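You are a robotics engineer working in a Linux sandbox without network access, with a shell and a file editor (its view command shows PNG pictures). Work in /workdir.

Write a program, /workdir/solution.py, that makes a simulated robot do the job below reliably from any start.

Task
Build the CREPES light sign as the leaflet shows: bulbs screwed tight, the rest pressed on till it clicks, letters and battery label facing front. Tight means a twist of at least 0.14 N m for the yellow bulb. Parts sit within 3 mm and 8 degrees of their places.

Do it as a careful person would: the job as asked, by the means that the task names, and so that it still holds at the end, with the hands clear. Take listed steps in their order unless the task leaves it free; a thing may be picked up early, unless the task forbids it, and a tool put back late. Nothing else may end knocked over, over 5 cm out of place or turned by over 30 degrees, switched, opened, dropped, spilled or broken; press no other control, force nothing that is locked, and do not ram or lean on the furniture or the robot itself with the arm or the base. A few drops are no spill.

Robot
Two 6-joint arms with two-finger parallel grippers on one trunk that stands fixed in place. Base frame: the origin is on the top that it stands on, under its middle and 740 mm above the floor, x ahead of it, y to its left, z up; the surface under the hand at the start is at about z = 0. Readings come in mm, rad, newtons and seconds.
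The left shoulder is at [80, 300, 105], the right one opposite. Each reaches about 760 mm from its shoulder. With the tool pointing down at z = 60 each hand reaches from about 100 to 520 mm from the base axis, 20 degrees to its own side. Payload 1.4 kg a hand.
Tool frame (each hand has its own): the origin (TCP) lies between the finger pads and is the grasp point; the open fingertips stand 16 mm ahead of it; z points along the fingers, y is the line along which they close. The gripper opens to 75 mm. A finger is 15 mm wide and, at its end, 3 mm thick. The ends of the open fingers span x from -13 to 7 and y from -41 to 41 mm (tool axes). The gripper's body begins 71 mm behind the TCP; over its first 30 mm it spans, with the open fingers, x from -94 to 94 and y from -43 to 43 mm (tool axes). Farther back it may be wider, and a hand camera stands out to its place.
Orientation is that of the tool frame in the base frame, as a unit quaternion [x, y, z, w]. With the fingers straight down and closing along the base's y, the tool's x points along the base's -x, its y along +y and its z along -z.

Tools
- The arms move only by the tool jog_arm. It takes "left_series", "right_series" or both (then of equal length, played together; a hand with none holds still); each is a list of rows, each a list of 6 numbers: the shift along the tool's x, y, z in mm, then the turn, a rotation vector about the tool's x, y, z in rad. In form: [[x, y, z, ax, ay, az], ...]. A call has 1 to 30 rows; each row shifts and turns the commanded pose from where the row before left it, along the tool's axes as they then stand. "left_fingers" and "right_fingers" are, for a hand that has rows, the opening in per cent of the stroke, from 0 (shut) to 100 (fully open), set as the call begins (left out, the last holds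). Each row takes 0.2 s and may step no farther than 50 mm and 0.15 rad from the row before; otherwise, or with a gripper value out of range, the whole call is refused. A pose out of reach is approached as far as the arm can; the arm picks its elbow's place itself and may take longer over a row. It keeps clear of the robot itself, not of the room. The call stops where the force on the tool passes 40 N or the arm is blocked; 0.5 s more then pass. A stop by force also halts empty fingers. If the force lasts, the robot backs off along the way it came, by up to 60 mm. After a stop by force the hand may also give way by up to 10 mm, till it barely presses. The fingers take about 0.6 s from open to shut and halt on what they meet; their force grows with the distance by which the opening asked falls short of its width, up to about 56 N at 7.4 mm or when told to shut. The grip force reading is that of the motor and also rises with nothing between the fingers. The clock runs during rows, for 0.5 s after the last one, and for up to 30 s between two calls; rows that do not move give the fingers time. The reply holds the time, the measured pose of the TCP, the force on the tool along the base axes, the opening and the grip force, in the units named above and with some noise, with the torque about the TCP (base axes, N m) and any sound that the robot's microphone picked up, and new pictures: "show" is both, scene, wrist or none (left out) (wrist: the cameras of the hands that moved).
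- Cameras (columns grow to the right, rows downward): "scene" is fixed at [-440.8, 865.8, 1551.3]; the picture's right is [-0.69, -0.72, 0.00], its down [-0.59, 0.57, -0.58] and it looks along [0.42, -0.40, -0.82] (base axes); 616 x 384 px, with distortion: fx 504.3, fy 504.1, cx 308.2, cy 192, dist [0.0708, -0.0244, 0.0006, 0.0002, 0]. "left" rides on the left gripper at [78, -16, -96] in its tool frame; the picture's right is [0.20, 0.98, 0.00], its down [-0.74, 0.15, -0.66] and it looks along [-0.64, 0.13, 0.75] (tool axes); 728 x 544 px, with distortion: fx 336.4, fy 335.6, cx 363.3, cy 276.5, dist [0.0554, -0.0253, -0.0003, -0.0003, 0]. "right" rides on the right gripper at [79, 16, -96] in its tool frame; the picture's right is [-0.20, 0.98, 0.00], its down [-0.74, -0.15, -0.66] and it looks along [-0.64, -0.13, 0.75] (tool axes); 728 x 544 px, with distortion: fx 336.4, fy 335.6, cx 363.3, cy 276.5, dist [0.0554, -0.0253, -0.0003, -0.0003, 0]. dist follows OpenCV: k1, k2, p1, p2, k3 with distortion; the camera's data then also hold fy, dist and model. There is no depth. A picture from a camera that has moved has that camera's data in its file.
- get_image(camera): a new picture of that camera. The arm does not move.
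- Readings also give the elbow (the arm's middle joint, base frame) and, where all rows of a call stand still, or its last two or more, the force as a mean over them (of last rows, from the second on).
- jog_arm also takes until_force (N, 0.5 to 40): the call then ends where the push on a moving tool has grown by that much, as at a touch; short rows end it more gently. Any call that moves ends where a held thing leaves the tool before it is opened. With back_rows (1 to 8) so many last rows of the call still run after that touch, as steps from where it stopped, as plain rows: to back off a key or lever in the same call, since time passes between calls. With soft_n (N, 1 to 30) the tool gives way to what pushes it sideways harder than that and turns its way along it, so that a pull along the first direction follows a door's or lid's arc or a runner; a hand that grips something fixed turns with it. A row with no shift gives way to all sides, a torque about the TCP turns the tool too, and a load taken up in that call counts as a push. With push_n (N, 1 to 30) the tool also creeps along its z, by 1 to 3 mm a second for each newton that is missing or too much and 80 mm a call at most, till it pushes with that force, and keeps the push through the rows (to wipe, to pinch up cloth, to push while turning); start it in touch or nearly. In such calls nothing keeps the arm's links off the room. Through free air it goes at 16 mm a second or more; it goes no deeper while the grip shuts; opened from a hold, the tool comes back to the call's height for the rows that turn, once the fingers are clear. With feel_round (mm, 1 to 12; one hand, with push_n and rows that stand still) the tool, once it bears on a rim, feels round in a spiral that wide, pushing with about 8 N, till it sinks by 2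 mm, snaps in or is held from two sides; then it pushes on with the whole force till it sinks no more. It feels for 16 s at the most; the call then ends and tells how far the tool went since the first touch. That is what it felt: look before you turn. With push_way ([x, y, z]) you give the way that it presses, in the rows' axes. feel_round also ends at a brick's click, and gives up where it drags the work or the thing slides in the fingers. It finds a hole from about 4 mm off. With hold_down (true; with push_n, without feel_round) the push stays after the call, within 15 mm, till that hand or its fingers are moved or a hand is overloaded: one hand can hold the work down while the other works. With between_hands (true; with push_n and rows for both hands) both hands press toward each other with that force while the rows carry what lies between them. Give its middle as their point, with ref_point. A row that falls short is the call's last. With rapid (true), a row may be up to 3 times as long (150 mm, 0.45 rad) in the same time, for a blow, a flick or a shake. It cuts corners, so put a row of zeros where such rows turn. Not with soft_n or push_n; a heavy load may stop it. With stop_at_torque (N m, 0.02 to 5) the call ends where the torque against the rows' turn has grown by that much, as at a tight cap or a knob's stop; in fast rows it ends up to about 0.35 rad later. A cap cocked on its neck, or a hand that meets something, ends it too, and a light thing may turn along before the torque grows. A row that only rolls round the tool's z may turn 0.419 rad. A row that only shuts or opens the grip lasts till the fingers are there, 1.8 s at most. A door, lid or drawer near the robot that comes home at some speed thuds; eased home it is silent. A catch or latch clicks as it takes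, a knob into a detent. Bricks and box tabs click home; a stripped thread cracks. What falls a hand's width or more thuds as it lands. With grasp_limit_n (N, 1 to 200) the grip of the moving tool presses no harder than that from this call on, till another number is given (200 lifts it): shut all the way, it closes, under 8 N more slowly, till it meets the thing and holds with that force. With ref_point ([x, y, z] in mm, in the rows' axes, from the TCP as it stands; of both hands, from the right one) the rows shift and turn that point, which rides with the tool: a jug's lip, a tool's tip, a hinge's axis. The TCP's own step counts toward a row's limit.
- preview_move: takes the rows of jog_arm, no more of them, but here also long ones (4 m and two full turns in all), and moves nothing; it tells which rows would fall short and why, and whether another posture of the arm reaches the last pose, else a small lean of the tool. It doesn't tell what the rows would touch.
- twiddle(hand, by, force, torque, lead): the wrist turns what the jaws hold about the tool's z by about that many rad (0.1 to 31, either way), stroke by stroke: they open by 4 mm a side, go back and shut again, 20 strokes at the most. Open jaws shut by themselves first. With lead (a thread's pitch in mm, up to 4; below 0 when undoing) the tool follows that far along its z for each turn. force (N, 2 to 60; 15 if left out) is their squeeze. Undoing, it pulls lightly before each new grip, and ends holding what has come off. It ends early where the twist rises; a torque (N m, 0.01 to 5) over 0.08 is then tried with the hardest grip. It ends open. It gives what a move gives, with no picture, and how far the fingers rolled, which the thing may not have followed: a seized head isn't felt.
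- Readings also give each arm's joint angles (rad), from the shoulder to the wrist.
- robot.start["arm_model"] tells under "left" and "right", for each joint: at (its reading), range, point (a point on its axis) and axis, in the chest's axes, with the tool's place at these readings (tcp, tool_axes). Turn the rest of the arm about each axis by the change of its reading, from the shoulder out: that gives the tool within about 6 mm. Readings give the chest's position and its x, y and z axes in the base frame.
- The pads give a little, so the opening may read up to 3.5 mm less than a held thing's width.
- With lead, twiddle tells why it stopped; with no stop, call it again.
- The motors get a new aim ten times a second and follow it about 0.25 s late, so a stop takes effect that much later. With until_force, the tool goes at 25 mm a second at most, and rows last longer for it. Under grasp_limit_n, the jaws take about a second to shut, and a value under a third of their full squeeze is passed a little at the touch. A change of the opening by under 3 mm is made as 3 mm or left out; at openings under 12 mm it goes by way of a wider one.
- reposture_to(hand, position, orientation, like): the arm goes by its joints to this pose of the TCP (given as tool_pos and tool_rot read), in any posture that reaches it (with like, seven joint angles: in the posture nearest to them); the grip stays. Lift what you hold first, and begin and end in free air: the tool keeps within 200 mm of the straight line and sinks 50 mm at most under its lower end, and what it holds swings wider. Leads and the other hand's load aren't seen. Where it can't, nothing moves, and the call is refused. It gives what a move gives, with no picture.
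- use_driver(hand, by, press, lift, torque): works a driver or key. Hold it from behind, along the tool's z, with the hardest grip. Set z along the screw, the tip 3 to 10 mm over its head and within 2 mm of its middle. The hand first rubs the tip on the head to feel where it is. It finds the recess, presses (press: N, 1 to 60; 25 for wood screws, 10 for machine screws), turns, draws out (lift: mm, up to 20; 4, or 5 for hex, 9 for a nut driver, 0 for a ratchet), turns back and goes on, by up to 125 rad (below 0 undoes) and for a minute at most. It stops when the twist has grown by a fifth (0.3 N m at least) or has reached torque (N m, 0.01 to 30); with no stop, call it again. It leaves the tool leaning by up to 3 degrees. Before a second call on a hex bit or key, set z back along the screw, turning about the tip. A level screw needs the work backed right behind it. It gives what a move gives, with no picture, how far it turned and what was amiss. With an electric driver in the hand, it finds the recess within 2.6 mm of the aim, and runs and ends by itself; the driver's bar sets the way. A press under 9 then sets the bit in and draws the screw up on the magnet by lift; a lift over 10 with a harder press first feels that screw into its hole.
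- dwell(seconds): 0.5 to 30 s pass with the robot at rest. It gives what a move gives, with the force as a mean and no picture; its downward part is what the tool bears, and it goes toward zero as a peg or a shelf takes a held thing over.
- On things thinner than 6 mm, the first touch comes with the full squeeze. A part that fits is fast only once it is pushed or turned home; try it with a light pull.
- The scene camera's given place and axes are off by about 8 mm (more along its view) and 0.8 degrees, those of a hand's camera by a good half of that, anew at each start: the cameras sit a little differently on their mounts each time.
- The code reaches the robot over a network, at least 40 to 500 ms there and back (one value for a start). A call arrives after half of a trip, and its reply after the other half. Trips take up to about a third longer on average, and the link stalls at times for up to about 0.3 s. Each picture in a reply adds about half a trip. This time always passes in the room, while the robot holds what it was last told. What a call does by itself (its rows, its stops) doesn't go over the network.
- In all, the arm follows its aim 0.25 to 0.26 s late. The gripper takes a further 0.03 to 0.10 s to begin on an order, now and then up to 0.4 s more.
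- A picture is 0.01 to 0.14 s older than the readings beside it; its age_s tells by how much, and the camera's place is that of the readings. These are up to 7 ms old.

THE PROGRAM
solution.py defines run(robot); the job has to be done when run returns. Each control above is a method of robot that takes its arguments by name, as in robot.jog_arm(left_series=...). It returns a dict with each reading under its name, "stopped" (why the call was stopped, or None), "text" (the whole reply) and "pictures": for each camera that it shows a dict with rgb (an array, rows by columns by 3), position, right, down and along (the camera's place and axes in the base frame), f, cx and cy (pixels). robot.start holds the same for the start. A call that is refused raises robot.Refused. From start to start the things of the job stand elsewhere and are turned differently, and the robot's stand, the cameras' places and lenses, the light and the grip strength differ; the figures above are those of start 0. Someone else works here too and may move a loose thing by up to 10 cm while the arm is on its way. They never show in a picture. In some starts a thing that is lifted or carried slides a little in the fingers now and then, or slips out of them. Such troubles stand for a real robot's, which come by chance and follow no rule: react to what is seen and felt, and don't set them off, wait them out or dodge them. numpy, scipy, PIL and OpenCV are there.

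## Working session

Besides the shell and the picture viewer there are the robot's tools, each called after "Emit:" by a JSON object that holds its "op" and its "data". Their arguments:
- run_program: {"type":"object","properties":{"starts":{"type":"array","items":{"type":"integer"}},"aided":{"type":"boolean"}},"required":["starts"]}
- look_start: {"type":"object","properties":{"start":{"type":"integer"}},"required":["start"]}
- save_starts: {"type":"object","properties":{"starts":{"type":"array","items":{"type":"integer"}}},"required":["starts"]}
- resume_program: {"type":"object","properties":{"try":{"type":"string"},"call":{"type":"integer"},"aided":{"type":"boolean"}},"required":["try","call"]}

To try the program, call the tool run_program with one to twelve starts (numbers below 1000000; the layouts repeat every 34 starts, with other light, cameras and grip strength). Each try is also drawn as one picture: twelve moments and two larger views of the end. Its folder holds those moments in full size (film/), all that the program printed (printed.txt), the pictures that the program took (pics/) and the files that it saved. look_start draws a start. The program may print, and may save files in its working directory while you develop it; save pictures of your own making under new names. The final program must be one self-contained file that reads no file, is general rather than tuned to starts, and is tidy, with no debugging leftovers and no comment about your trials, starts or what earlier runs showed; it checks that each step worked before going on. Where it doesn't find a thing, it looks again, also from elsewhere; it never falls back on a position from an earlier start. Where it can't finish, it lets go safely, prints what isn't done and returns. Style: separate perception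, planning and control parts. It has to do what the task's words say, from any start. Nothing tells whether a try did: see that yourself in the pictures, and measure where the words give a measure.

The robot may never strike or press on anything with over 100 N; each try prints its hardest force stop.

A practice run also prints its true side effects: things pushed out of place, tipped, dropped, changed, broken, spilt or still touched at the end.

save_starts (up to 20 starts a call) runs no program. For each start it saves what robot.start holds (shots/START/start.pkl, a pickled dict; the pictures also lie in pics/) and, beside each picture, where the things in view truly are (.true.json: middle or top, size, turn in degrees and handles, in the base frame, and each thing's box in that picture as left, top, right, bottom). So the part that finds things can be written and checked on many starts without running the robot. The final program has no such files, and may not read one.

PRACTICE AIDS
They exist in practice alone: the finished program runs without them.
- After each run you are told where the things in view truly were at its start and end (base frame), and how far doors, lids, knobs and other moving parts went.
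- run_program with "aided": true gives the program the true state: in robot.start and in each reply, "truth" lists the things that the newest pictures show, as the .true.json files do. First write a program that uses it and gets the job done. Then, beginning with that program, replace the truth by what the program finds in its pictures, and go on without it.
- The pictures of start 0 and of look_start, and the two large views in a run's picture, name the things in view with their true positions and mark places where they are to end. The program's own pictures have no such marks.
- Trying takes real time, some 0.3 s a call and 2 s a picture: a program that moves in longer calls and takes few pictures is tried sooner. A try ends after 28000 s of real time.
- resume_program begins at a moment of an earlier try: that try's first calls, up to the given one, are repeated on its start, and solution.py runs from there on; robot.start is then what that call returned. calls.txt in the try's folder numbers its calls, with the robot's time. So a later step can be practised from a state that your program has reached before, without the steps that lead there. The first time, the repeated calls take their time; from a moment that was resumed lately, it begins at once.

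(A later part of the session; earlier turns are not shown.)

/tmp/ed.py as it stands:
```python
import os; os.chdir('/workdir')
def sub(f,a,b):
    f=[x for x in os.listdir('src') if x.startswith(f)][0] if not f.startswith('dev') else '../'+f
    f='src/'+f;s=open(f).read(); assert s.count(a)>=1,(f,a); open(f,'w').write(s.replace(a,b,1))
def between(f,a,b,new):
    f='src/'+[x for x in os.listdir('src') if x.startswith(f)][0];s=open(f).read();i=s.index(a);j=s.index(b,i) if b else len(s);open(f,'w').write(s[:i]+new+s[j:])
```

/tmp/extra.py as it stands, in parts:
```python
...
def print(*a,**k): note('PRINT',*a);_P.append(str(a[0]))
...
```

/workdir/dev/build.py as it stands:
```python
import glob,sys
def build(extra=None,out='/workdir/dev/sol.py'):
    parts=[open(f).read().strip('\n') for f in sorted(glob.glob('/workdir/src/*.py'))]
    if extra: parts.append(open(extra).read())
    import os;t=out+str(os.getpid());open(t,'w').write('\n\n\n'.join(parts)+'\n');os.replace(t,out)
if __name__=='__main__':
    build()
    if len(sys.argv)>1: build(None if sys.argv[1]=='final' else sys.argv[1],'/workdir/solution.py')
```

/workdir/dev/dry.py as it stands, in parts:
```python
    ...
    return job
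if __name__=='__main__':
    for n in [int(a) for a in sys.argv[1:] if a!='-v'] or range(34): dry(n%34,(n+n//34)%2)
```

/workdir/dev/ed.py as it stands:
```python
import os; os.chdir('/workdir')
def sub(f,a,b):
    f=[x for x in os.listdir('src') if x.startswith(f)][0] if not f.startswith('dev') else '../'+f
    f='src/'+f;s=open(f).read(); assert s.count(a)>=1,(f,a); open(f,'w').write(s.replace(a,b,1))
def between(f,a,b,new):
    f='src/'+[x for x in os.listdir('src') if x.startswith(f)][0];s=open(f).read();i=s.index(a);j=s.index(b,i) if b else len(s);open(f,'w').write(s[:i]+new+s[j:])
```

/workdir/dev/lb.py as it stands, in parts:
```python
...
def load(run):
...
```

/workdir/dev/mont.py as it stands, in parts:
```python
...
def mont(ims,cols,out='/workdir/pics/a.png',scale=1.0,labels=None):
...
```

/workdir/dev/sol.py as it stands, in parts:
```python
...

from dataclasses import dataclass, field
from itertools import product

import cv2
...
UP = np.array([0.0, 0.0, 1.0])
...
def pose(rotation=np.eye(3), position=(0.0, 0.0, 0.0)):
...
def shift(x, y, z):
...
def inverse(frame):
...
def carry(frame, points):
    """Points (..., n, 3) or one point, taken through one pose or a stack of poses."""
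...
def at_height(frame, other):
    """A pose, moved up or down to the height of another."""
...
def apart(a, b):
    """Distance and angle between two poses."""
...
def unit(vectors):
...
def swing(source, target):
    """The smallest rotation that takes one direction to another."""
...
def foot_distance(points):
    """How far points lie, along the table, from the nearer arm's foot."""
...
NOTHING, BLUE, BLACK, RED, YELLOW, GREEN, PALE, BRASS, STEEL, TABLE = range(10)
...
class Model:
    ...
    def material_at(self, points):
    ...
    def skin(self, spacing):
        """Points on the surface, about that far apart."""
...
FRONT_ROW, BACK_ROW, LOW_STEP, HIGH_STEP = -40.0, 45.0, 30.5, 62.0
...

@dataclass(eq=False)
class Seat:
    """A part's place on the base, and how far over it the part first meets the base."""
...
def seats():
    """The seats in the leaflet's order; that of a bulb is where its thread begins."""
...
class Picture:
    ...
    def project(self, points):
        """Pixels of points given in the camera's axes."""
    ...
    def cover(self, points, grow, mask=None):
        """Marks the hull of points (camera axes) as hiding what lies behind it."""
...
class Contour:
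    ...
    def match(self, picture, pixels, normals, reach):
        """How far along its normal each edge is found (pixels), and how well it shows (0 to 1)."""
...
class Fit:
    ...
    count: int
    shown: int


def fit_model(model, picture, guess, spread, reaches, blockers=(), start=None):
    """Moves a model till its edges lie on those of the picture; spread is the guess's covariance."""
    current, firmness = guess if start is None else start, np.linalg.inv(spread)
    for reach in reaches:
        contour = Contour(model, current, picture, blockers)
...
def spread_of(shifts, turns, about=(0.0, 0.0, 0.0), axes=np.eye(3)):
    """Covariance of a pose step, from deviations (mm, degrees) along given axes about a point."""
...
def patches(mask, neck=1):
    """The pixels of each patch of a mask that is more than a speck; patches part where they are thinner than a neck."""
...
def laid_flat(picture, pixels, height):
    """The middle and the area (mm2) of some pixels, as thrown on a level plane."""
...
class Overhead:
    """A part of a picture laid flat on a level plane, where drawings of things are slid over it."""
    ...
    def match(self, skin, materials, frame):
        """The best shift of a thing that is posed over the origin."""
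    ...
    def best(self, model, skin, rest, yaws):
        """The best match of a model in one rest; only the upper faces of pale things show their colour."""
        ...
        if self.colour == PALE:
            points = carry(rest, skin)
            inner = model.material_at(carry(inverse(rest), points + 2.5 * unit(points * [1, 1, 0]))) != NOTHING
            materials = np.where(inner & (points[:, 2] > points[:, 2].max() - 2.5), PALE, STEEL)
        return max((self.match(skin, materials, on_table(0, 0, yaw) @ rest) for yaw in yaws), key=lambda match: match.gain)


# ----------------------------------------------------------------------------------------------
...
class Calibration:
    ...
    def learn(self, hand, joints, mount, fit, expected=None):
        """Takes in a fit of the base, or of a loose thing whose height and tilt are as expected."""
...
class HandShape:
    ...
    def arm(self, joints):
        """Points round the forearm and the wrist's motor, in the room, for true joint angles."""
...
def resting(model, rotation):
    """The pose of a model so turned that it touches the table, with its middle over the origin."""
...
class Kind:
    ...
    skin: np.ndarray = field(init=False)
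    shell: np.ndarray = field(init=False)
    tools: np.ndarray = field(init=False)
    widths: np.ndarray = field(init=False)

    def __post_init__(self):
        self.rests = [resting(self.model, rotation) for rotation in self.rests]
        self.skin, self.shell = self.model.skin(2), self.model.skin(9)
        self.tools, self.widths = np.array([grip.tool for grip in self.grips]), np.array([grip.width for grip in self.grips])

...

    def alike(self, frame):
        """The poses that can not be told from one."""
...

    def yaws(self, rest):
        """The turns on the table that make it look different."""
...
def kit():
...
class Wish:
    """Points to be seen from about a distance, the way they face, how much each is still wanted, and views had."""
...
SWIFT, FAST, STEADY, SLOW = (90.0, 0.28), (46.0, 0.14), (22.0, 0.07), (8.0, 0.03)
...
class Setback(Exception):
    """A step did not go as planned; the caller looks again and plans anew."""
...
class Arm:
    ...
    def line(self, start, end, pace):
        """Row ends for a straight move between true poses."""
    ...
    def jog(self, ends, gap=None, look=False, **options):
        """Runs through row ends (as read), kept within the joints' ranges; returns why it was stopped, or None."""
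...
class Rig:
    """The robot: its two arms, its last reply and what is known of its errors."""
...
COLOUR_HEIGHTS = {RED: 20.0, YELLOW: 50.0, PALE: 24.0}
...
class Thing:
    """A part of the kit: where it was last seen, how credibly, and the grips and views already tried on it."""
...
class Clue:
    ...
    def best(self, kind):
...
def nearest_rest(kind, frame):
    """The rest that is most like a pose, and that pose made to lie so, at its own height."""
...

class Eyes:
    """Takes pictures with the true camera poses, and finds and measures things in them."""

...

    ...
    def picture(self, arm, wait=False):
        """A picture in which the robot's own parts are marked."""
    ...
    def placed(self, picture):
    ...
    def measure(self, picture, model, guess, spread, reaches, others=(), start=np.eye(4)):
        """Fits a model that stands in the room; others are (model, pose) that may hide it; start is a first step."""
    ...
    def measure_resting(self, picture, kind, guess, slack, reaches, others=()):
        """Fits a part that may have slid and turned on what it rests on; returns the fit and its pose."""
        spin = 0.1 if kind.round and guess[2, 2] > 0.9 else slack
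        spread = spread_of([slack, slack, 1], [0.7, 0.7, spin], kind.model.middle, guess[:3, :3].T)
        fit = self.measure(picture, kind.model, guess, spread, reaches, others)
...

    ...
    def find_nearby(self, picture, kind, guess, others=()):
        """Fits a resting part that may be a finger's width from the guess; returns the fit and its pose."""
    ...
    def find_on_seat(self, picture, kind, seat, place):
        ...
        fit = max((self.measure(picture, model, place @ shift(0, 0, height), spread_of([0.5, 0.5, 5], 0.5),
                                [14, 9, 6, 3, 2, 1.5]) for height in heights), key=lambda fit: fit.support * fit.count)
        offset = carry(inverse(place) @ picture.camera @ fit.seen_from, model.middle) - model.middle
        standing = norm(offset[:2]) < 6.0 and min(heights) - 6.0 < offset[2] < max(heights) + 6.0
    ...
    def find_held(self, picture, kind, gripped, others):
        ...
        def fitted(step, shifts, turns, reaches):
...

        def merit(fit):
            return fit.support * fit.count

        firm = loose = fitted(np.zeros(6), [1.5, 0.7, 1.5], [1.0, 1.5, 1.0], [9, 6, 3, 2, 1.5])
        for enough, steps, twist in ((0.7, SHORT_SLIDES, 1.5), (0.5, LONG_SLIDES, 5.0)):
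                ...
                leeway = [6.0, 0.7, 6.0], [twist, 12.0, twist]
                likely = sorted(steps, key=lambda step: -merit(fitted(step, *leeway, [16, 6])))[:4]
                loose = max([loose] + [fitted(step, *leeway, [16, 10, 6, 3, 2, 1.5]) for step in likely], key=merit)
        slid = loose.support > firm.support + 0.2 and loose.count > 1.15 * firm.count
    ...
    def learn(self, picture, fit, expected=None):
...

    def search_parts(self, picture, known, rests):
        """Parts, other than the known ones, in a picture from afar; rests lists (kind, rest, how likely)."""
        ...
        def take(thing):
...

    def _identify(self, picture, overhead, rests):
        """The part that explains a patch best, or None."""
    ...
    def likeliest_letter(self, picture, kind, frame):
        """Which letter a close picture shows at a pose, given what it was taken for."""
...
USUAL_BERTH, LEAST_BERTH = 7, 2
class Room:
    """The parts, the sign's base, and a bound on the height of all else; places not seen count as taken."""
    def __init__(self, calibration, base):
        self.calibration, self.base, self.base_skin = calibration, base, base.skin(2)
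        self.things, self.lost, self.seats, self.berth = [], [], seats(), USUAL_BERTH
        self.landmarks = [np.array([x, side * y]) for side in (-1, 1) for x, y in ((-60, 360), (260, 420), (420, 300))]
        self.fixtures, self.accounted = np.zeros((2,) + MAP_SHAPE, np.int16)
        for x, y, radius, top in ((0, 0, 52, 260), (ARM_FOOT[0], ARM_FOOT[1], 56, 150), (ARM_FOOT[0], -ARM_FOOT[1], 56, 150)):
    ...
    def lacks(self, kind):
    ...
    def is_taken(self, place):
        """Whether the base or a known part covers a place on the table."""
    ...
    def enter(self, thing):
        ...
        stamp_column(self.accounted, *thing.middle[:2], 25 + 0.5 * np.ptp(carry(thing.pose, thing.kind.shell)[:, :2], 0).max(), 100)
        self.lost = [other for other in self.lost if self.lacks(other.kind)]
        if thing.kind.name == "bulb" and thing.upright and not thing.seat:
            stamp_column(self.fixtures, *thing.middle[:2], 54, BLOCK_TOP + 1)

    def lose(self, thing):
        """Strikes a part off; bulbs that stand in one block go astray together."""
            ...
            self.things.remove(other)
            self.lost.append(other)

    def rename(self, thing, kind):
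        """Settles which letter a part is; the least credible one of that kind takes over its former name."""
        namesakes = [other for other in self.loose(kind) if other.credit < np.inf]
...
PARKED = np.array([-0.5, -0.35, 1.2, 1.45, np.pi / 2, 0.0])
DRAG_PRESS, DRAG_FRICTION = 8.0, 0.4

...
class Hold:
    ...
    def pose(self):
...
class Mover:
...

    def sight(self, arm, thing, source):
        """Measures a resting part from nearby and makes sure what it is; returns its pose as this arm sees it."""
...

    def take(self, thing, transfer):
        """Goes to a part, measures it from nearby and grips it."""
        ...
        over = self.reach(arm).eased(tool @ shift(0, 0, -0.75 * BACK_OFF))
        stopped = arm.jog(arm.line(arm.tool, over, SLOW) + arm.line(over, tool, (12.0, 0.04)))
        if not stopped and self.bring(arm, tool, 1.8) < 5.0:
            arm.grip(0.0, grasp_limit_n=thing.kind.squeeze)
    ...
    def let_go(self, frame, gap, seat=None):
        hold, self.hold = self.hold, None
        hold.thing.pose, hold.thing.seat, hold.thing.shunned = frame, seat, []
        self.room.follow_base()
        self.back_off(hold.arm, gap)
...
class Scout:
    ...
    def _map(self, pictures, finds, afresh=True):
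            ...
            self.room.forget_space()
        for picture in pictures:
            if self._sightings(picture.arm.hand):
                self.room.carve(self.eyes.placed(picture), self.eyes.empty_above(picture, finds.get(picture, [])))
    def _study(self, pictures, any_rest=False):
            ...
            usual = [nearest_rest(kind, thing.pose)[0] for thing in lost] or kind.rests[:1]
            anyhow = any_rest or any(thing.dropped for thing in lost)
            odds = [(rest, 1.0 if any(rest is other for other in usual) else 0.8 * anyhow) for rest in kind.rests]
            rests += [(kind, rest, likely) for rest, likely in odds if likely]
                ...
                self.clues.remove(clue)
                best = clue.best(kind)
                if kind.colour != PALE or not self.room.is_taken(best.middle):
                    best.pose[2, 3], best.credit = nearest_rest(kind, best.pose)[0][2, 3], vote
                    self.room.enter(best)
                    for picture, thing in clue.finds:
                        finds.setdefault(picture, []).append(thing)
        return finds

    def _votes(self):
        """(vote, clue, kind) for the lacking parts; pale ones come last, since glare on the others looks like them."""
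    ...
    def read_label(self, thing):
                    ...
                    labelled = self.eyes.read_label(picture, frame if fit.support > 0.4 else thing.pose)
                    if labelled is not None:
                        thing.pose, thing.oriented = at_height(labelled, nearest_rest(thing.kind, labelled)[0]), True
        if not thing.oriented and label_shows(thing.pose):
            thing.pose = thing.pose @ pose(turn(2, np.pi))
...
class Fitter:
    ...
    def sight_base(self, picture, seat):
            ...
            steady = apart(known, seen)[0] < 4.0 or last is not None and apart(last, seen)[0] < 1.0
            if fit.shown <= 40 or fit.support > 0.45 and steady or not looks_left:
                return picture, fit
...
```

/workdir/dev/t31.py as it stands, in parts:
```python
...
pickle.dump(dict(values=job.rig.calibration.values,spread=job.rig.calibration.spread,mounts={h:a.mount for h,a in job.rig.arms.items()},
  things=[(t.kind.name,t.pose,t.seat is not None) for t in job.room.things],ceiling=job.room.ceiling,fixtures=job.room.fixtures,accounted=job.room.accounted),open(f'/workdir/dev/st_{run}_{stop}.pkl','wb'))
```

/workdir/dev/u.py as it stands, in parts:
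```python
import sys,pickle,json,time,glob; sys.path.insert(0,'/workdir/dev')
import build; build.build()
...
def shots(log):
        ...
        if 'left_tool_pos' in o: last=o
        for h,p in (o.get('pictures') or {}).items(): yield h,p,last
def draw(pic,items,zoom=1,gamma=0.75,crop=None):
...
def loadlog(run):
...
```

```bash
cd /workdir && cat > /tmp/e1.py <<'E'
import sys; sys.path.insert(0,'/workdir/dev')
from ed import *
sub('00','''from dataclasses import dataclass, field
''','''from dataclasses import dataclass, field
from functools import cached_property
''')
sub('55','''    def alike(self, frame):''','''    @cached_property
    def tumbles(self):
        """Poses on the table with every side up in turn, as a fallen part may have when it leans on something."""
        heights, angles = np.linspace(-0.99, 0.99, 110), 2.39996 * np.arange(110)
        ups = np.c_[np.sqrt(1 - heights ** 2)[:, None] * np.c_[np.cos(angles), np.sin(angles)], heights]
        return [resting(self.model, swing(up, UP)) for up in ups]

    def alike(self, frame):''')
E
python3 /tmp/e1.py; cat > dev/t32.py <<'E'
from u import *
def world(run,stop):
    S=pickle.load(open(f'/workdir/dev/st_{run}_{stop}.pkl','rb'));L=loadlog(run)
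    class R:
        start={**L[0][2]};Refused=Exception
    rig=Rig(R);K=kit();eyes=Eyes(rig,K);room=Room(rig.calibration,eyes.base)
    rig.calibration.values,rig.calibration.spread=S['values'],S['spread'];rig.calibration.sightings=[None]
    for h,a in rig.arms.items(): a.mount=S['mounts'][h]
    room.things=[Thing(K[n],p,seat=s or None) for n,p,s in S['things']];room.ceiling,room.fixtures,room.accounted=S['ceiling'],S['fixtures'],S['accounted']
    def pic(i):
        o=L[i][2];rig.reply={**o,'pictures':{h:withrgb(p) for h,p in o['pictures'].items()}};return eyes.picture(rig.arms[list(o['pictures'])[0]])
    return L,rig,eyes,room,pic
if __name__=='__main__':
  L,rig,eyes,room,pic=world('016_start36',348);kind=eyes.kinds['R'];ims=[]
  for i in (349,350,357):
    p=pic(i);taken=np.zeros_like(p.hidden)
    for t in room.things: p.cover(carry(inverse(p.camera)@t.pose,t.kind.shell),3,taken)
    others=[(eyes.base,rig.calibration.base)]+[(t.kind.model,t.pose) for t in room.things if norm(t.middle-[295,180,30])<130]
    for px in patches((p.looks[RED]>128)&(p.hidden==0)&(taken==0)):
        c,area=laid_flat(p,px,20.)
        if norm(c[:2]-[295,180])>80: continue
        ov=Overhead(p,RED,taken,c,95+area/200,2.5);t0=time.time()
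        ms=[ov.best(kind.model,kind.skin,shift(0,0,f)@r,kind.yaws(r)) for f in (0,30,62) for r in kind.tumbles];ms.sort(key=lambda m:-m.gain)
        print(i,c,area,time.time()-t0)
        R=[ov.best(kind.model,kind.skin,r,kind.yaws(r)) for r in kind.rests];R.sort(key=lambda m:-m.gain)
        for m in R[:2]:
            f,fr=eyes.measure_resting(p,kind,m.pose,4.,[6,4,3,2],others);print('  rest %.0f %.2f %.2f sup %.2f/%d'%(m.gain,m.agreement,m.shown,f.support,f.count),carry(fr,kind.model.middle))
        out=[]
        for m in ms[:14]:
            f=eyes.measure(p,kind.model,m.pose,spread_of(8,12,kind.model.middle),[12,9,6,4,3,2],others);fr=p.camera@f.seen_from;out.append((f.support,f))
            print('  %.0f %.2f %.2f sup %.2f/%d'%(m.gain,m.agreement,m.shown,f.support,f.count),carry(fr,kind.model.middle),'tilt %.0f'%np.degrees(np.arccos(fr[2,2])),'low %.0f'%carry(fr,kind.shell)[:,2].min())
        print(time.time()-t0)
        f=max(out,key=lambda o:o[0])[1];q=p.project(carry(f.seen_from,kind.model.middle));ims.append(draw(p,[(kind.model,f.seen_from)],2,crop=(q[0]-110,max(q[1]-110,0),q[0]+110,max(q[1]-110,0)+220)))
  mont(ims,3)
E
cd dev; python3 t32.py
```

```text
349 [302.13 175.45  20.  ] 2397.8729202536533 33.103493213653564
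  rest 1467 0.40 1.00 sup 0.49/131 [296.53 174.96  23.73]
  rest 1331 0.36 1.00 sup 0.45/127 [296.5  175.97  23.88]
  1758 0.51 1.00 sup 0.67/201 [296.75 183.39  38.66] tilt 71 low 1
  1574 0.45 1.00 sup 0.67/173 [296.27 174.83  24.1 ] tilt 77 low -10
  1479 0.41 1.00 sup 0.37/76 [299.62 185.65  51.03] tilt 62 low 6
  1472 0.47 1.00 sup 0.58/165 [296.43 177.77  27.91] tilt 76 low -1
  1470 0.47 1.00 sup 0.28/56 [301.55 184.75  46.91] tilt 68 low 10
  1454 0.37 1.00 sup 0.43/96 [299.59 197.    60.61] tilt 73 low 28
  1433 0.37 1.00 sup 0.52/163 [296.79 182.34  37.89] tilt 69 low 4
  1419 0.37 1.00 sup 0.36/78 [300.63 204.01  77.77] tilt 62 low 38
  1336 0.35 1.00 sup 0.68/204 [296.72 183.66  39.28] tilt 70 low 2
  1278 0.43 1.00 sup 0.66/171 [296.18 174.27  23.13] tilt 78 low -10
  1274 0.35 1.00 sup 0.33/80 [299.66 179.07  36.59] tilt 74 low -2
  1238 0.33 1.00 sup 0.38/78 [293.6  185.17  66.07] tilt 91 low 40
  1237 0.28 1.00 sup 0.67/166 [296.43 176.96  27.84] tilt 75 low -7
  1233 0.36 0.97 sup 0.35/60 [309.45 202.7   46.87] tilt 16 low -2
34.5060031414032
349 [300.31 197.3   20.  ] 64.98827778594709 31.202647924423218
  rest 1493 0.43 1.00 sup 0.48/131 [296.06 174.15  23.84]
  rest 1415 0.41 1.00 sup 0.45/128 [296.35 175.64  23.62]
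  1695 0.51 1.00 sup 0.66/201 [296.75 183.28  38.43] tilt 71 low 1
  1578 0.42 1.00 sup 0.28/62 [303.89 200.78  77.3 ] tilt 63 low 38
  1562 0.43 1.00 sup 0.68/204 [296.72 183.64  39.24] tilt 70 low 2
  1513 0.49 1.00 sup 0.28/58 [301.49 184.54  46.62] tilt 68 low 10
  1512 0.46 1.00 sup 0.66/172 [296.23 174.56  23.62] tilt 77 low -10
  1492 0.40 1.00 sup 0.41/90 [299.54 196.67  59.7 ] tilt 73 low 27
  1488 0.41 1.00 sup 0.52/160 [296.75 181.98  37.2 ] tilt 69 low 3
  1469 0.49 1.00 sup 0.59/167 [296.43 178.02  28.36] tilt 76 low -1
  1433 0.33 1.00 sup 0.38/81 [300.28 200.03  68.4 ] tilt 67 low 32
  1432 0.53 1.00 sup 0.47/141 [294.28 181.72  50.07] tilt 51 low 4
  1408 0.42 1.00 sup 0.40/86 [297.52 199.7   79.46] tilt 51 low 31
  1374 0.34 0.99 sup 0.41/90 [297.53 193.55  65.33] tilt 56 low 19
  1315 0.42 1.00 sup 0.49/127 [296.68 185.68  46.41] tilt 63 low 9
  1304 0.35 1.00 sup 0.37/76 [299.59 185.36  50.42] tilt 62 low 5
32.57820272445679
349 [280.36 175.49  20.  ] 44.08217909129878 30.078295469284058
  rest 1635 0.46 1.00 sup 0.49/132 [296.09 174.21  23.89]
  rest 1512 0.43 1.00 sup 0.45/128 [296.5  175.85  23.73]
  1637 0.49 1.00 sup 0.67/201 [296.75 183.37  38.6 ] tilt 71 low 1
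  1594 0.47 1.00 sup 0.67/171 [296.27 174.82  24.09] tilt 77 low -10
  1565 0.42 1.00 sup 0.52/162 [296.8  182.42  38.06] tilt 69 low 4
  1552 0.41 1.00 sup 0.28/61 [303.91 201.28  78.41] tilt 63 low 39
  1457 0.34 1.00 sup 0.67/166 [296.44 177.09  28.07] tilt 75 low -7
  1451 0.46 1.00 sup 0.27/54 [301.61 184.56  46.35] tilt 68 low 10
  1450 0.47 1.00 sup 0.59/169 [296.5  178.58  29.38] tilt 76 low -0
  1449 0.41 1.00 sup 0.68/204 [296.72 183.64  39.23] tilt 70 low 2
  1431 0.37 1.00 sup 0.43/92 [299.59 196.9   60.34] tilt 73 low 28
  1378 0.32 0.99 sup 0.38/84 [300.35 200.41  69.3 ] tilt 67 low 33
  1345 0.43 1.00 sup 0.39/83 [297.54 200.16  80.46] tilt 50 low 32
  1312 0.43 1.00 sup 0.66/171 [296.2  174.37  23.3 ] tilt 77 low -10
  1308 0.34 1.00 sup 0.34/80 [299.62 178.91  36.36] tilt 74 low -3
  1296 0.38 1.00 sup 0.40/97 [300.29 181.57  21.88] tilt 94 low -1
31.282552003860474
350 [293.76 174.88  20.  ] 2269.9928860321393 30.849371194839478
  rest 1486 0.45 0.79 sup 0.30/45 [304.36 199.03  44.23]
  rest 1220 0.39 0.80 sup 0.56/59 [296.82 183.77  27.26]
  1470 0.44 0.79 sup 0.79/93 [297.43 184.59  38.97] tilt 70 low 1
  1429 0.44 0.75 sup 0.80/93 [297.37 184.52  38.82] tilt 71 low 1
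  1421 0.57 0.76 sup 0.76/75 [295.51 181.65  42.4 ] tilt 62 low 0
  1421 0.55 0.70 sup 0.66/82 [297.94 185.37  36.57] tilt 75 low 7
  1318 0.43 0.74 sup 0.68/74 [297.9  185.37  32.45] tilt 82 low 7
  1234 0.38 0.74 sup 0.42/61 [299.2  185.77  39.13] tilt 107 low 11
  1179 0.31 0.75 sup 0.48/54 [306.29 201.83  45.57] tilt 15 low -1
  1150 0.35 0.74 sup 0.48/45 [308.27 200.14  36.35] tilt 6 low -9
  1126 0.30 0.74 sup 0.49/80 [310.34 200.38  37.35] tilt 63 low -0
  1076 0.34 0.74 sup 0.76/90 [297.86 185.28  33.56] tilt 80 low 7
  1070 0.30 0.74 sup 0.77/86 [297.9  185.57  33.89] tilt 80 low 7
  1057 0.36 0.74 sup 0.79/93 [297.25 184.3   38.37] tilt 71 low 1
  1029 0.26 0.76 sup 0.45/83 [311.13 202.78  47.34] tilt 59 low 4
  1015 0.25 0.76 sup 0.31/49 [313.61 206.29  49.29] tilt 41 low 0
31.74477481842041
357 [303.71 181.57  20.  ] 2147.248511153593 31.285194873809814
  rest 1607 0.36 0.94 sup 0.42/87 [292.73 172.1   24.32]
  rest 1312 0.29 0.95 sup 0.51/101 [293.71 172.87  24.87]
  1869 0.42 0.88 sup 0.60/126 [297.93 182.14  36.91] tilt 72 low 5
  1766 0.43 0.97 sup 0.67/138 [297.96 182.83  37.61] tilt 72 low 1
  1580 0.37 0.97 sup 0.61/121 [296.44 179.65  34.71] tilt 72 low -2
  1543 0.40 0.91 sup 0.60/129 [298.22 182.62  37.42] tilt 72 low 5
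  1534 0.30 0.90 sup 0.65/129 [297.29 181.62  36.8 ] tilt 71 low -0
  1460 0.35 0.96 sup 0.54/109 [298.07 182.32  34.21] tilt 76 low 5
  1456 0.41 0.88 sup 0.61/88 [311.53 199.94  43.87] tilt 47 low -0
  1431 0.37 0.90 sup 0.64/90 [295.5  179.86  46.21] tilt 57 low 2
  1395 0.40 0.78 sup 0.35/40 [323.52 217.59  29.99] tilt 85 low 5
  1293 0.24 0.93 sup 0.43/51 [320.64 216.79  34.33] tilt 58 low -9
  1278 0.27 0.92 sup 0.43/58 [316.93 203.12  36.18] tilt 73 low 3
  1253 0.37 0.77 sup 0.23/21 [323.98 204.11  49.94] tilt 40 low -1
  1205 0.33 0.67 sup 0.35/49 [312.44 219.68  33.88] tilt 99 low 8
  1146 0.31 0.86 sup 0.68/139 [298.17 183.05  38.04] tilt 71 low 1
32.521843671798706
357 [268.69 132.96  20.  ] 919.7129288306427 29.15752100944519
  rest 1729 0.34 0.95 sup 0.54/99 [297.04 180.65  25.15]
  rest 1112 0.43 0.46 sup 0.27/24 [314.11 156.    25.23]
  2012 0.41 0.90 sup 0.57/122 [298.24 182.75  36.77] tilt 73 low 5
  1820 0.43 0.93 sup 0.68/139 [298.11 183.    37.91] tilt 71 low 1
  1413 0.30 0.95 sup 0.55/111 [298.34 182.79  34.67] tilt 76 low 5
  1180 0.24 0.97 sup 0.62/125 [296.42 179.53  34.27] tilt 73 low -2
  1180 0.22 0.90 sup 0.70/144 [297.83 182.65  37.33] tilt 72 low 1
  1143 0.42 0.50 sup 0.24/22 [317.35 177.35  40.  ] tilt 84 low 15
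  1133 0.47 0.42 sup 0.25/23 [319.24 168.19  33.32] tilt 94 low 8
  1127 0.29 0.81 sup 0.48/54 [316.   206.87  52.05] tilt 47 low 4
  1069 0.22 0.80 sup 0.53/97 [302.9  189.93  31.87] tilt 47 low -16
  1058 0.26 0.71 sup 0.40/42 [322.95 195.76  46.63] tilt 50 low 2
  1040 0.28 0.90 sup 0.25/35 [317.75 201.    39.06] tilt 59 low -7
  967 0.55 0.40 sup 0.11/24 [316.85 171.86  35.05] tilt 93 low 10
  958 0.16 0.88 sup 0.56/114 [297.99 182.26  34.09] tilt 76 low 5
  947 0.28 0.49 sup 0.20/19 [315.14 158.51  36.29] tilt 76 low -1
30.366287231445312
```

```bash
cd /workdir && cat > /tmp/e2.py <<'E'
import sys; sys.path.insert(0,'/workdir/dev')
from ed import *
sub('55','''    shell: np.ndarray = field(init=False)
''','''    rough_skin: np.ndarray = field(init=False)
    shell: np.ndarray = field(init=False)
''')
sub('55','self.skin, self.shell = self.model.skin(2), self.model.skin(9)','self.skin, self.rough_skin, self.shell = self.model.skin(2), self.model.skin(4), self.model.skin(9)')
sub('42','''            points = carry(rest, skin)
            inner = model.material_at(carry(inverse(rest), points + 2.5 * unit(points * [1, 1, 0]))) != NOTHING
            materials = np.where(inner & (points[:, 2] > points[:, 2].max() - 2.5), PALE, STEEL)
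''','''            points = carry(rest, skin)
            beside, over = (model.material_at(carry(inverse(rest), points + step)) != NOTHING
                            for step in (2.5 * unit(points * [1, 1, 0]), 2.0 * UP))
            level = np.abs(rest[2, :3]).max() > 0.999
            materials = np.where(~over & (beside | ~level), PALE, STEEL)
''') if 0 else None
sub('75','''class Eyes:
''','''def lies_askew(kind, frame):
    """Whether a pose is none of a part's rests, as when the part leans on something."""
    return apart(nearest_rest(kind, frame)[1], frame)[1] > 0.01


class Eyes:
''')
sub('75','''        spin = 0.1 if kind.round and guess[2, 2] > 0.9 else slack
''','''        if lies_askew(kind, guess):
            fit = self.measure(picture, kind.model, guess, spread_of(slack, slack, kind.model.middle), reaches, others)
            return fit, picture.camera @ fit.seen_from
        spin = 0.1 if kind.round and guess[2, 2] > 0.9 else slack
''')
between('75','    def search_parts(','    def _identify(','''    def surroundings(self, things):
        """(model, pose) of the base and of some parts."""
        return [(self.base, self.calibration.base)] + [(thing.kind.model, thing.pose) for thing in things]

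    @staticmethod
    def outline(picture, things):
        """A mask of the pixels that some parts take up."""
        taken = np.zeros_like(picture.hidden)
        for thing in things:
            picture.cover(carry(inverse(picture.camera) @ thing.pose, thing.kind.shell), 3, taken)
        return taken

    def search_parts(self, picture, known, rests, fallen=()):
        """Parts, other than the known ones, in a picture from afar; rests lists (kind, rest, how likely)."""
        taken, found = self.outline(picture, known), []
        colours = sorted({kind.colour for kind, _, _ in rests})
        for colour, neck in [(colour, 1) for colour in colours] + [(PALE, 11)] * (PALE in colours):
            for pixels in patches((picture.looks[colour] > 128) & (picture.hidden == 0) & (taken == 0), neck):
                while len(pixels) > 40:
                    centre, area = laid_flat(picture, pixels, COLOUR_HEIGHTS[colour])
                    steep = unit(picture.camera[:3, 3] - centre)[2] > 0.45
                    if not (steep and area < (7000 if colour == PALE else 14000) and foot_distance(centre) < 860):
                        break
                    overhead = Overhead(picture, colour, taken, centre, (65 if colour == PALE else 95) + area / 200, 2.5)
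                    thing = self._identify(picture, overhead, [rest for rest in rests if rest[0].colour == colour
                                                               and area > rest[0].least_area])
                    for kind in fallen:
                        if thing is None and kind.colour == colour and area > kind.least_area:
                            thing = self._identify_fallen(picture, kind, centre, known + found)
                    if thing is None:
                        break
                    found.append(thing)
                    taken |= self.outline(picture, [thing])
                    pixels = pixels[taken[pixels[:, 1], pixels[:, 0]] == 0]
        return found

    def tumbled_fits(self, picture, kind, place, known):
        """(fit, pose) for the likeliest ways in which a part may lie near a place, on the table or on something."""
        overhead = Overhead(picture, kind.colour, self.outline(picture, known), place, 110.0, 4.0)
        matches = [overhead.best(kind.model, kind.rough_skin, shift(0, 0, floor) @ rest, kind.yaws(rest))
                   for floor in (0.0, LOW_STEP, HIGH_STEP) for rest in kind.tumbles]
        matches = sorted((match for match in matches if match.shown > 0.5), key=lambda match: -match.gain)[:20]
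        others = self.surroundings(thing for thing in known if norm(thing.middle - place) < 160.0)
        fits = [self.measure_resting(picture, kind, match.pose, 11.0, [12, 9, 6, 4, 3, 2], others) for match in matches]
        fits = [(fit, frame) for fit, frame in fits if carry(frame, kind.shell)[:, 2].min() > -5.0]
        return sorted(fits, key=lambda found: -found[0].merit)[:6]

    def _identify_fallen(self, picture, kind, place, known):
        for fit, frame in self.tumbled_fits(picture, kind, place, known):
            if fit.support > kind.least_support + 0.1 and fit.count > 40:
                return Thing(kind, frame, 0.5 * fit.support)
        return None

    def find_fallen(self, pictures, thing, known):
        """The pose of a fallen part that agrees best with some pictures, a plain rest if in doubt; and its support."""
        kind, near = thing.kind, [other for other in known if norm(other.middle - thing.middle) < 160.0]
        guesses = [thing.pose]
        for picture in pictures:
            overhead = Overhead(picture, kind.colour, self.outline(picture, known), thing.middle, 110.0, 2.5)
            guesses += [overhead.best(kind.model, kind.skin, rest, kind.yaws(rest)).pose for rest in kind.rests]
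            guesses += [frame for _, frame in self.tumbled_fits(picture, kind, thing.middle, known)]
        options = []
        for frame in guesses:
            fits = []
            for picture in pictures + pictures[::-1]:
                fit, seen = self.measure_resting(picture, kind, frame, 1.5 if fits else 4.0, [6, 4, 3, 2], self.surroundings(near))
                frame = seen if lies_askew(kind, frame) else at_height(seen, frame)
                fits.append(fit)
            fits = fits[len(pictures):]
            support = sum(fit.support * fit.shown for fit in fits) / max(sum(fit.shown for fit in fits), 1)
            options.append((sum(fit.merit for fit in fits) * (0.8 if lies_askew(kind, frame) else 1.0), frame, support))
        return max(options, key=lambda option: option[0])[1:]

''')
sub('40','''    shown: int

''','''    shown: int

    @property
    def merit(self):
        return self.support * self.count

''')
sub('75','''        def merit(fit):
            return fit.support * fit.count

''','')
sub('75','''key=lambda step: -merit(fitted(step, *leeway, [16, 6])))[:4]
                loose = max([loose] + [fitted(step, *leeway, [16, 10, 6, 3, 2, 1.5]) for step in likely], key=merit)''','''key=lambda step: -fitted(step, *leeway, [16, 6]).merit)[:4]
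                loose = max([loose] + [fitted(step, *leeway, [16, 10, 6, 3, 2, 1.5]) for step in likely], key=lambda fit: fit.merit)''')
sub('75','key=lambda fit: fit.support * fit.count)\n        offset','key=lambda fit: fit.merit)\n        offset')
# scout
sub('81','''        for picture in pictures:
            for thing in self.eyes.search_parts(self.eyes.placed(picture), self.room.things, rests):''','''        fallen = [thing.kind for thing in self.room.lost if thing.dropped]
        for picture in pictures:
            for thing in self.eyes.search_parts(self.eyes.placed(picture), self.room.things, rests, fallen):''')
sub('81','''                best = clue.best(kind)
                if kind.colour != PALE or not self.room.is_taken(best.middle):
                    best.pose[2, 3], best.credit = nearest_rest(kind, best.pose)[0][2, 3], vote
                    self.room.enter(best)
''','''                best = clue.best(kind)
                if not lies_askew(kind, best.pose):
                    best.pose = at_height(best.pose, nearest_rest(kind, best.pose)[0])
                best.credit, best.dropped = vote, any(kind is other for other in fallen)
                if self._settle(best) if best.dropped else kind.colour != PALE or not self.room.is_taken(best.middle):
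                    self.room.enter(best)
''')
sub('81','''    def _votes(self):''','''    def _settle(self, thing):
        """Makes out from two sides how a fallen part lies; returns whether it is there indeed."""
        wish, pictures = Wish(carry(thing.pose, thing.kind.model.corners), 240.0), []
        self.room.suspects.append(thing)
        for _ in range(2):
            wish.weights = 1.0
            pictures += self.look(wish)
        self.room.suspects.remove(thing)
        if not pictures:
            return True
        thing.pose, support = self.eyes.find_fallen(pictures, thing, self.room.things)
        return support > thing.kind.least_support

    def _votes(self):''')
sub('81','''        self.room.suspects.append(thing)
''','')
sub('81','''        self.room.suspects.remove(thing)
''','')
sub('81','''                    if labelled is not None:
                        thing.pose, thing.oriented = at_height(labelled, nearest_rest(thing.kind, labelled)[0]), True''','''                    if labelled is not None:
                        sunk = (thing.middle - carry(labelled, thing.kind.model.middle))[2]
                        thing.pose, thing.oriented = shift(0, 0, sunk) @ labelled, True''')
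# moves
between('80','    def sight(self','    def take(self','''    def watch(self, arm, thing, source):
        """A picture of a resting part, its fit and its pose; while that is not as expected, the arm may be swaying."""
        picture, last = self.eyes.picture(arm), source
        others = self.eyes.surroundings(other for other in self.room.things if other is not thing)
        for looks_left in (2, 1, 0):
            fit, found = self.eyes.find_nearby(picture, thing.kind, source, others)
            moved = carry(picture.camera @ fit.seen_from, thing.kind.model.middle) - carry(last, thing.kind.model.middle)
            if abs(moved[2]) < 3.0 and norm(moved) < 9.0 or not looks_left or fit.support < thing.kind.least_support:
                return picture, fit, found
            picture, last = self.eyes.picture(arm, wait=True), picture.camera @ fit.seen_from

    def sight(self, arm, thing, source):
        """Measures a resting part from nearby and makes sure what it is; returns its pose as this arm sees it."""
        kind, (picture, fit, found) = thing.kind, self.watch(arm, thing, source)
        face_on = abs(unit(picture.camera[:3, 3] - thing.middle) @ source[:3, 1]) > 0.55
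        if kind.colour == RED and fit.count > 20 and face_on and thing.credit < np.inf:
            self.room.rename(thing, self.eyes.likeliest_letter(picture, kind, found))
            if thing.kind is not kind:
                raise Setback(f"the {kind.name} has turned out to be the {thing.kind.name}")
        if fit.support < kind.least_support or fit.count < 20:
            self.room.lose(thing)
            raise Setback(f"the {kind.name} is not where it was")
        if lies_askew(kind, source):
            thing.pose = found
            return found
        if abs(source[2, 3] - nearest_rest(kind, source)[0][2, 3]) < 8:
            self.eyes.learn(picture, fit, at_height(found, nearest_rest(kind, source)[0]))
        found = nearest_rest(kind, picture.camera @ fit.seen_from)[1]
        thing.pose = at_height(found, source)
        return found

''')
sub('80','''        stopped = arm.jog(arm.line(arm.tool, over, SLOW) + arm.line(over, tool, (12.0, 0.04)))
''','''        stopped = arm.jog(arm.line(arm.tool, over, SLOW) + arm.line(over, tool, (12.0, 0.04)), until_force=TOUCH)
''')
sub('80','''DRAG_PRESS, DRAG_FRICTION = 8.0, 0.4''','''TOUCH, DRAG_PRESS, DRAG_FRICTION = 16.0, 8.0, 0.4''')
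sub('80','''        hold.thing.pose, hold.thing.seat, hold.thing.shunned = frame, seat, []
''','''        hold.thing.pose, hold.thing.seat, hold.thing.shunned, hold.thing.dropped = frame, seat, [], False
''')
E
python3 /tmp/e2.py; cat dev/ed.py; python3 dev/build.py; grep -n "def at_height" -A3 src/10*.py; grep -n "def apart" -A5 src/10*.py
```

```text
import os; os.chdir('/workdir')
def sub(f,a,b):
    f=[x for x in os.listdir('src') if x.startswith(f)][0] if not f.startswith('dev') else '../'+f
    f='src/'+f;s=open(f).read(); assert s.count(a)>=1,(f,a); open(f,'w').write(s.replace(a,b,1))
def between(f,a,b,new):
    f='src/'+[x for x in os.listdir('src') if x.startswith(f)][0];s=open(f).read();i=s.index(a);j=s.index(b,i) if b else len(s);open(f,'w').write(s[:i]+new+s[j:])
60:def at_height(frame, other):
61-    """A pose, moved up or down to the height of another."""
62-    return shift(0, 0, other[2, 3] - frame[2, 3]) @ frame
63-
84:def apart(a, b):
85-    """Distance and angle between two poses."""
86-    step = to_step(inverse(a) @ b)
87-    return np.linalg.norm(step[:3]), np.linalg.norm(step[3:])
88-
89-
```

```bash
cd /workdir && cat > /tmp/e3.py <<'E'
import sys; sys.path.insert(0,'/workdir/dev')
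from ed import *
sub('80',' or not looks_left or fit.support < thing.kind.least_support:',' or not looks_left:')
sub('78','''        self.things, self.lost, self.seats, self.berth = [], [], seats(), USUAL_BERTH
''','''        self.things, self.lost, self.fallen, self.seats, self.berth = [], [], [], seats(), USUAL_BERTH
''')
sub('78','''        self.lost = [other for other in self.lost if self.lacks(other.kind)]
''','''        self.lost = [other for other in self.lost if self.lacks(other.kind)]
        self.fallen = list(filter(self.lacks, self.fallen))
''')
sub('78','''            self.lost.append(other)
''','''            self.lost.append(other)
        if thing.dropped and thing.kind not in self.fallen:
            self.fallen.append(thing.kind)
''')
sub('55','''@dataclass
class Kind:''','''@dataclass(eq=False)
class Kind:''')
sub('81','''        fallen = [thing.kind for thing in self.room.lost if thing.dropped]
''','')
sub('81','rests, fallen):','rests, self.room.fallen):')
sub('81','vote, any(kind is other for other in fallen)','vote, kind in self.room.fallen')
sub('81','''            anyhow = any_rest or any(thing.dropped for thing in lost)
''','''            anyhow = any_rest or kind in self.room.fallen
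''')
E
python3 /tmp/e3.py; python3 dev/build.py; cd dev; python3 - <<'E'
import pickle,glob
n=0
for f in sorted(glob.glob('/workdir/runs/*/log.pkl')):
    try: L=pickle.load(open(f,'rb'))
    except Exception as x: continue
    for e in L:
        if len(e)==3 and isinstance(e[1],dict) and 'until_force' in e[1]:
            n+=1
            if n<12: print(f[14:26],e[1]['until_force'],e[2]['stopped'],[k for k in e[2] if not k.startswith(('left','right','chest'))])
print(n)
E
cat ../src/85*.py
```

```text
006_start10/ 12 None ['stopped', 'text', 'time', 'truth', 'pictures']
006_start10/ 12 None ['stopped', 'text', 'time', 'truth', 'pictures']
006_start32/ 12 None ['stopped', 'text', 'time', 'truth', 'pictures']
015_start21/ 10.0 stopped in row 6 (right hand): the force on the tool changed by as much as was asked; the commanded pose now lies on the row's line, as far along as the tool got ['stopped', 'text', 'time', 'stopped in row 6 (right hand)', 'truth', 'pictures']
4
# ----------------------------------------------------------------------------------------------
# Control: screwing in a bulb
# ----------------------------------------------------------------------------------------------

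STROKE_GAP = 2 * GLOBE_RADIUS + 17.0
# The squeeze (N) and the twist that ends a stroke (N m): for running the bulb down, and for making it tight.
SPINNING, TIGHTENING = (12.0, 0.2), (28.0, 0.33)


class Screwer:
    """Sets a bulb into its socket and turns it tight, stroke by stroke."""

    def __init__(self, fitter):
        self.fitter, self.mover = fitter, fitter.mover
        self.rig, self.eyes, self.room = fitter.rig, fitter.eyes, fitter.room

    def set_in(self, seat, goal):
        """Stands the held bulb, which hangs over a socket, on its thread and lets go of it."""
        for _, goal in self.fitter.entries(seat, goal, 2.0, 3.5):
            self.mover.let_go(goal, STROKE_GAP, seat)
            return
        raise Setback("the bulb did not go into its socket")

    def inspect(self, arm, thing):
        """Measures a bulb in its socket; returns its pose and how far it has still to sink."""
        picture, socket = self.fitter.locate(self.eyes.picture(arm), thing.seat)
        rise = self.eyes.find_on_seat(picture, thing.kind, thing.seat, socket)
        if rise is None:
            thing.seat, thing.dropped = None, True
            self.room.lose(thing)
            raise Setback("the bulb is not in its socket")
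        thing.pose = socket @ shift(0, 0, rise)
        return thing.pose, rise + THREAD_LENGTH

    def screw_tight(self, thing):
        """Turns a bulb that stands in its socket till the twist rises, and checks that it has gone down."""
        reaches, planned = self.mover.reaches(thing), thing.pose
        hand, tools = best_stroke(reaches, planned, STROKE_GAP, [hand for hand, grip in thing.shunned if grip is None])
        if len(tools) < 6:
            raise NoWay("there is no room to turn the bulb")
        thing.shunned.append((hand, None))
        arm = self.mover.working_arm(hand)
        self.mover.travel(arm, reaches[hand].joints(reaches[hand].eased(tools[0] @ shift(0, 0, -BACK_OFF))), STROKE_GAP)
        found, left = self.inspect(arm, thing)
        tools, sunk = shift(*(found - planned)[:3, 3]) @ tools, 0.0
        self.mover.move(arm, arm.line(arm.tool, tools[0], (12.0, 0.04)))
        tight = False
        while not tight and sunk < left + 6.0:
            turned, twisted = self.turn(arm, sinking(tools, sunk, left), FAST, *SPINNING)
            sunk += turned * THREAD_PITCH / (2 * np.pi)
            if twisted or sunk > left + 1.5:
                turned, tight = self.turn(arm, sinking(tools, sunk, left), STEADY, *TIGHTENING, span=12)
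                sunk += 0.2 + turned * THREAD_PITCH / (2 * np.pi)
        if tight and sunk < left - 5.0:
            self.turn(arm, sinking(tools, sunk, left)[::-1], FAST, TIGHTENING[0], 1.0)
        self.mover.back_off(arm, look=True)
        if self.inspect(arm, thing)[1] > 4.0 or not tight:
            raise Setback("the bulb has not turned tight")
        thing.seated = True

    def turn(self, arm, stroke, pace, squeeze, twist, span=None):
        """Swings the open hand back, grips the globe, turns it and opens; returns the angle and if the twist rose."""
        nearest = np.argmin(norm(to_step(inverse(arm.tool) @ stroke)[:, 3:], axis=1))
        first = max(min(nearest, len(stroke) - span), 0) if span else 0
        if nearest > first:
            self.mover.move(arm, paced(arm.as_read(stroke[first:nearest + 1][::-1]), SWIFT, True), rapid=True)
        arm.grip(0.0, grasp_limit_n=squeeze)
        if abs(arm.gap - 2 * GLOBE_RADIUS + 1.0) > 5.0:
            self.mover.back_off(arm, STROKE_GAP)
            raise Setback("the bulb was not gripped")
        stopped = arm.jog(paced(arm.as_read(stroke[first:][:span]), pace, True), stop_at_torque=twist)
        reached = np.argmin(norm(to_step(inverse(arm.tool) @ stroke)[:, 3:], axis=1))
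        arm.grip(STROKE_GAP)
        return (reached - first) * SWEEP_STEP, "torque" in (stopped or "")
```

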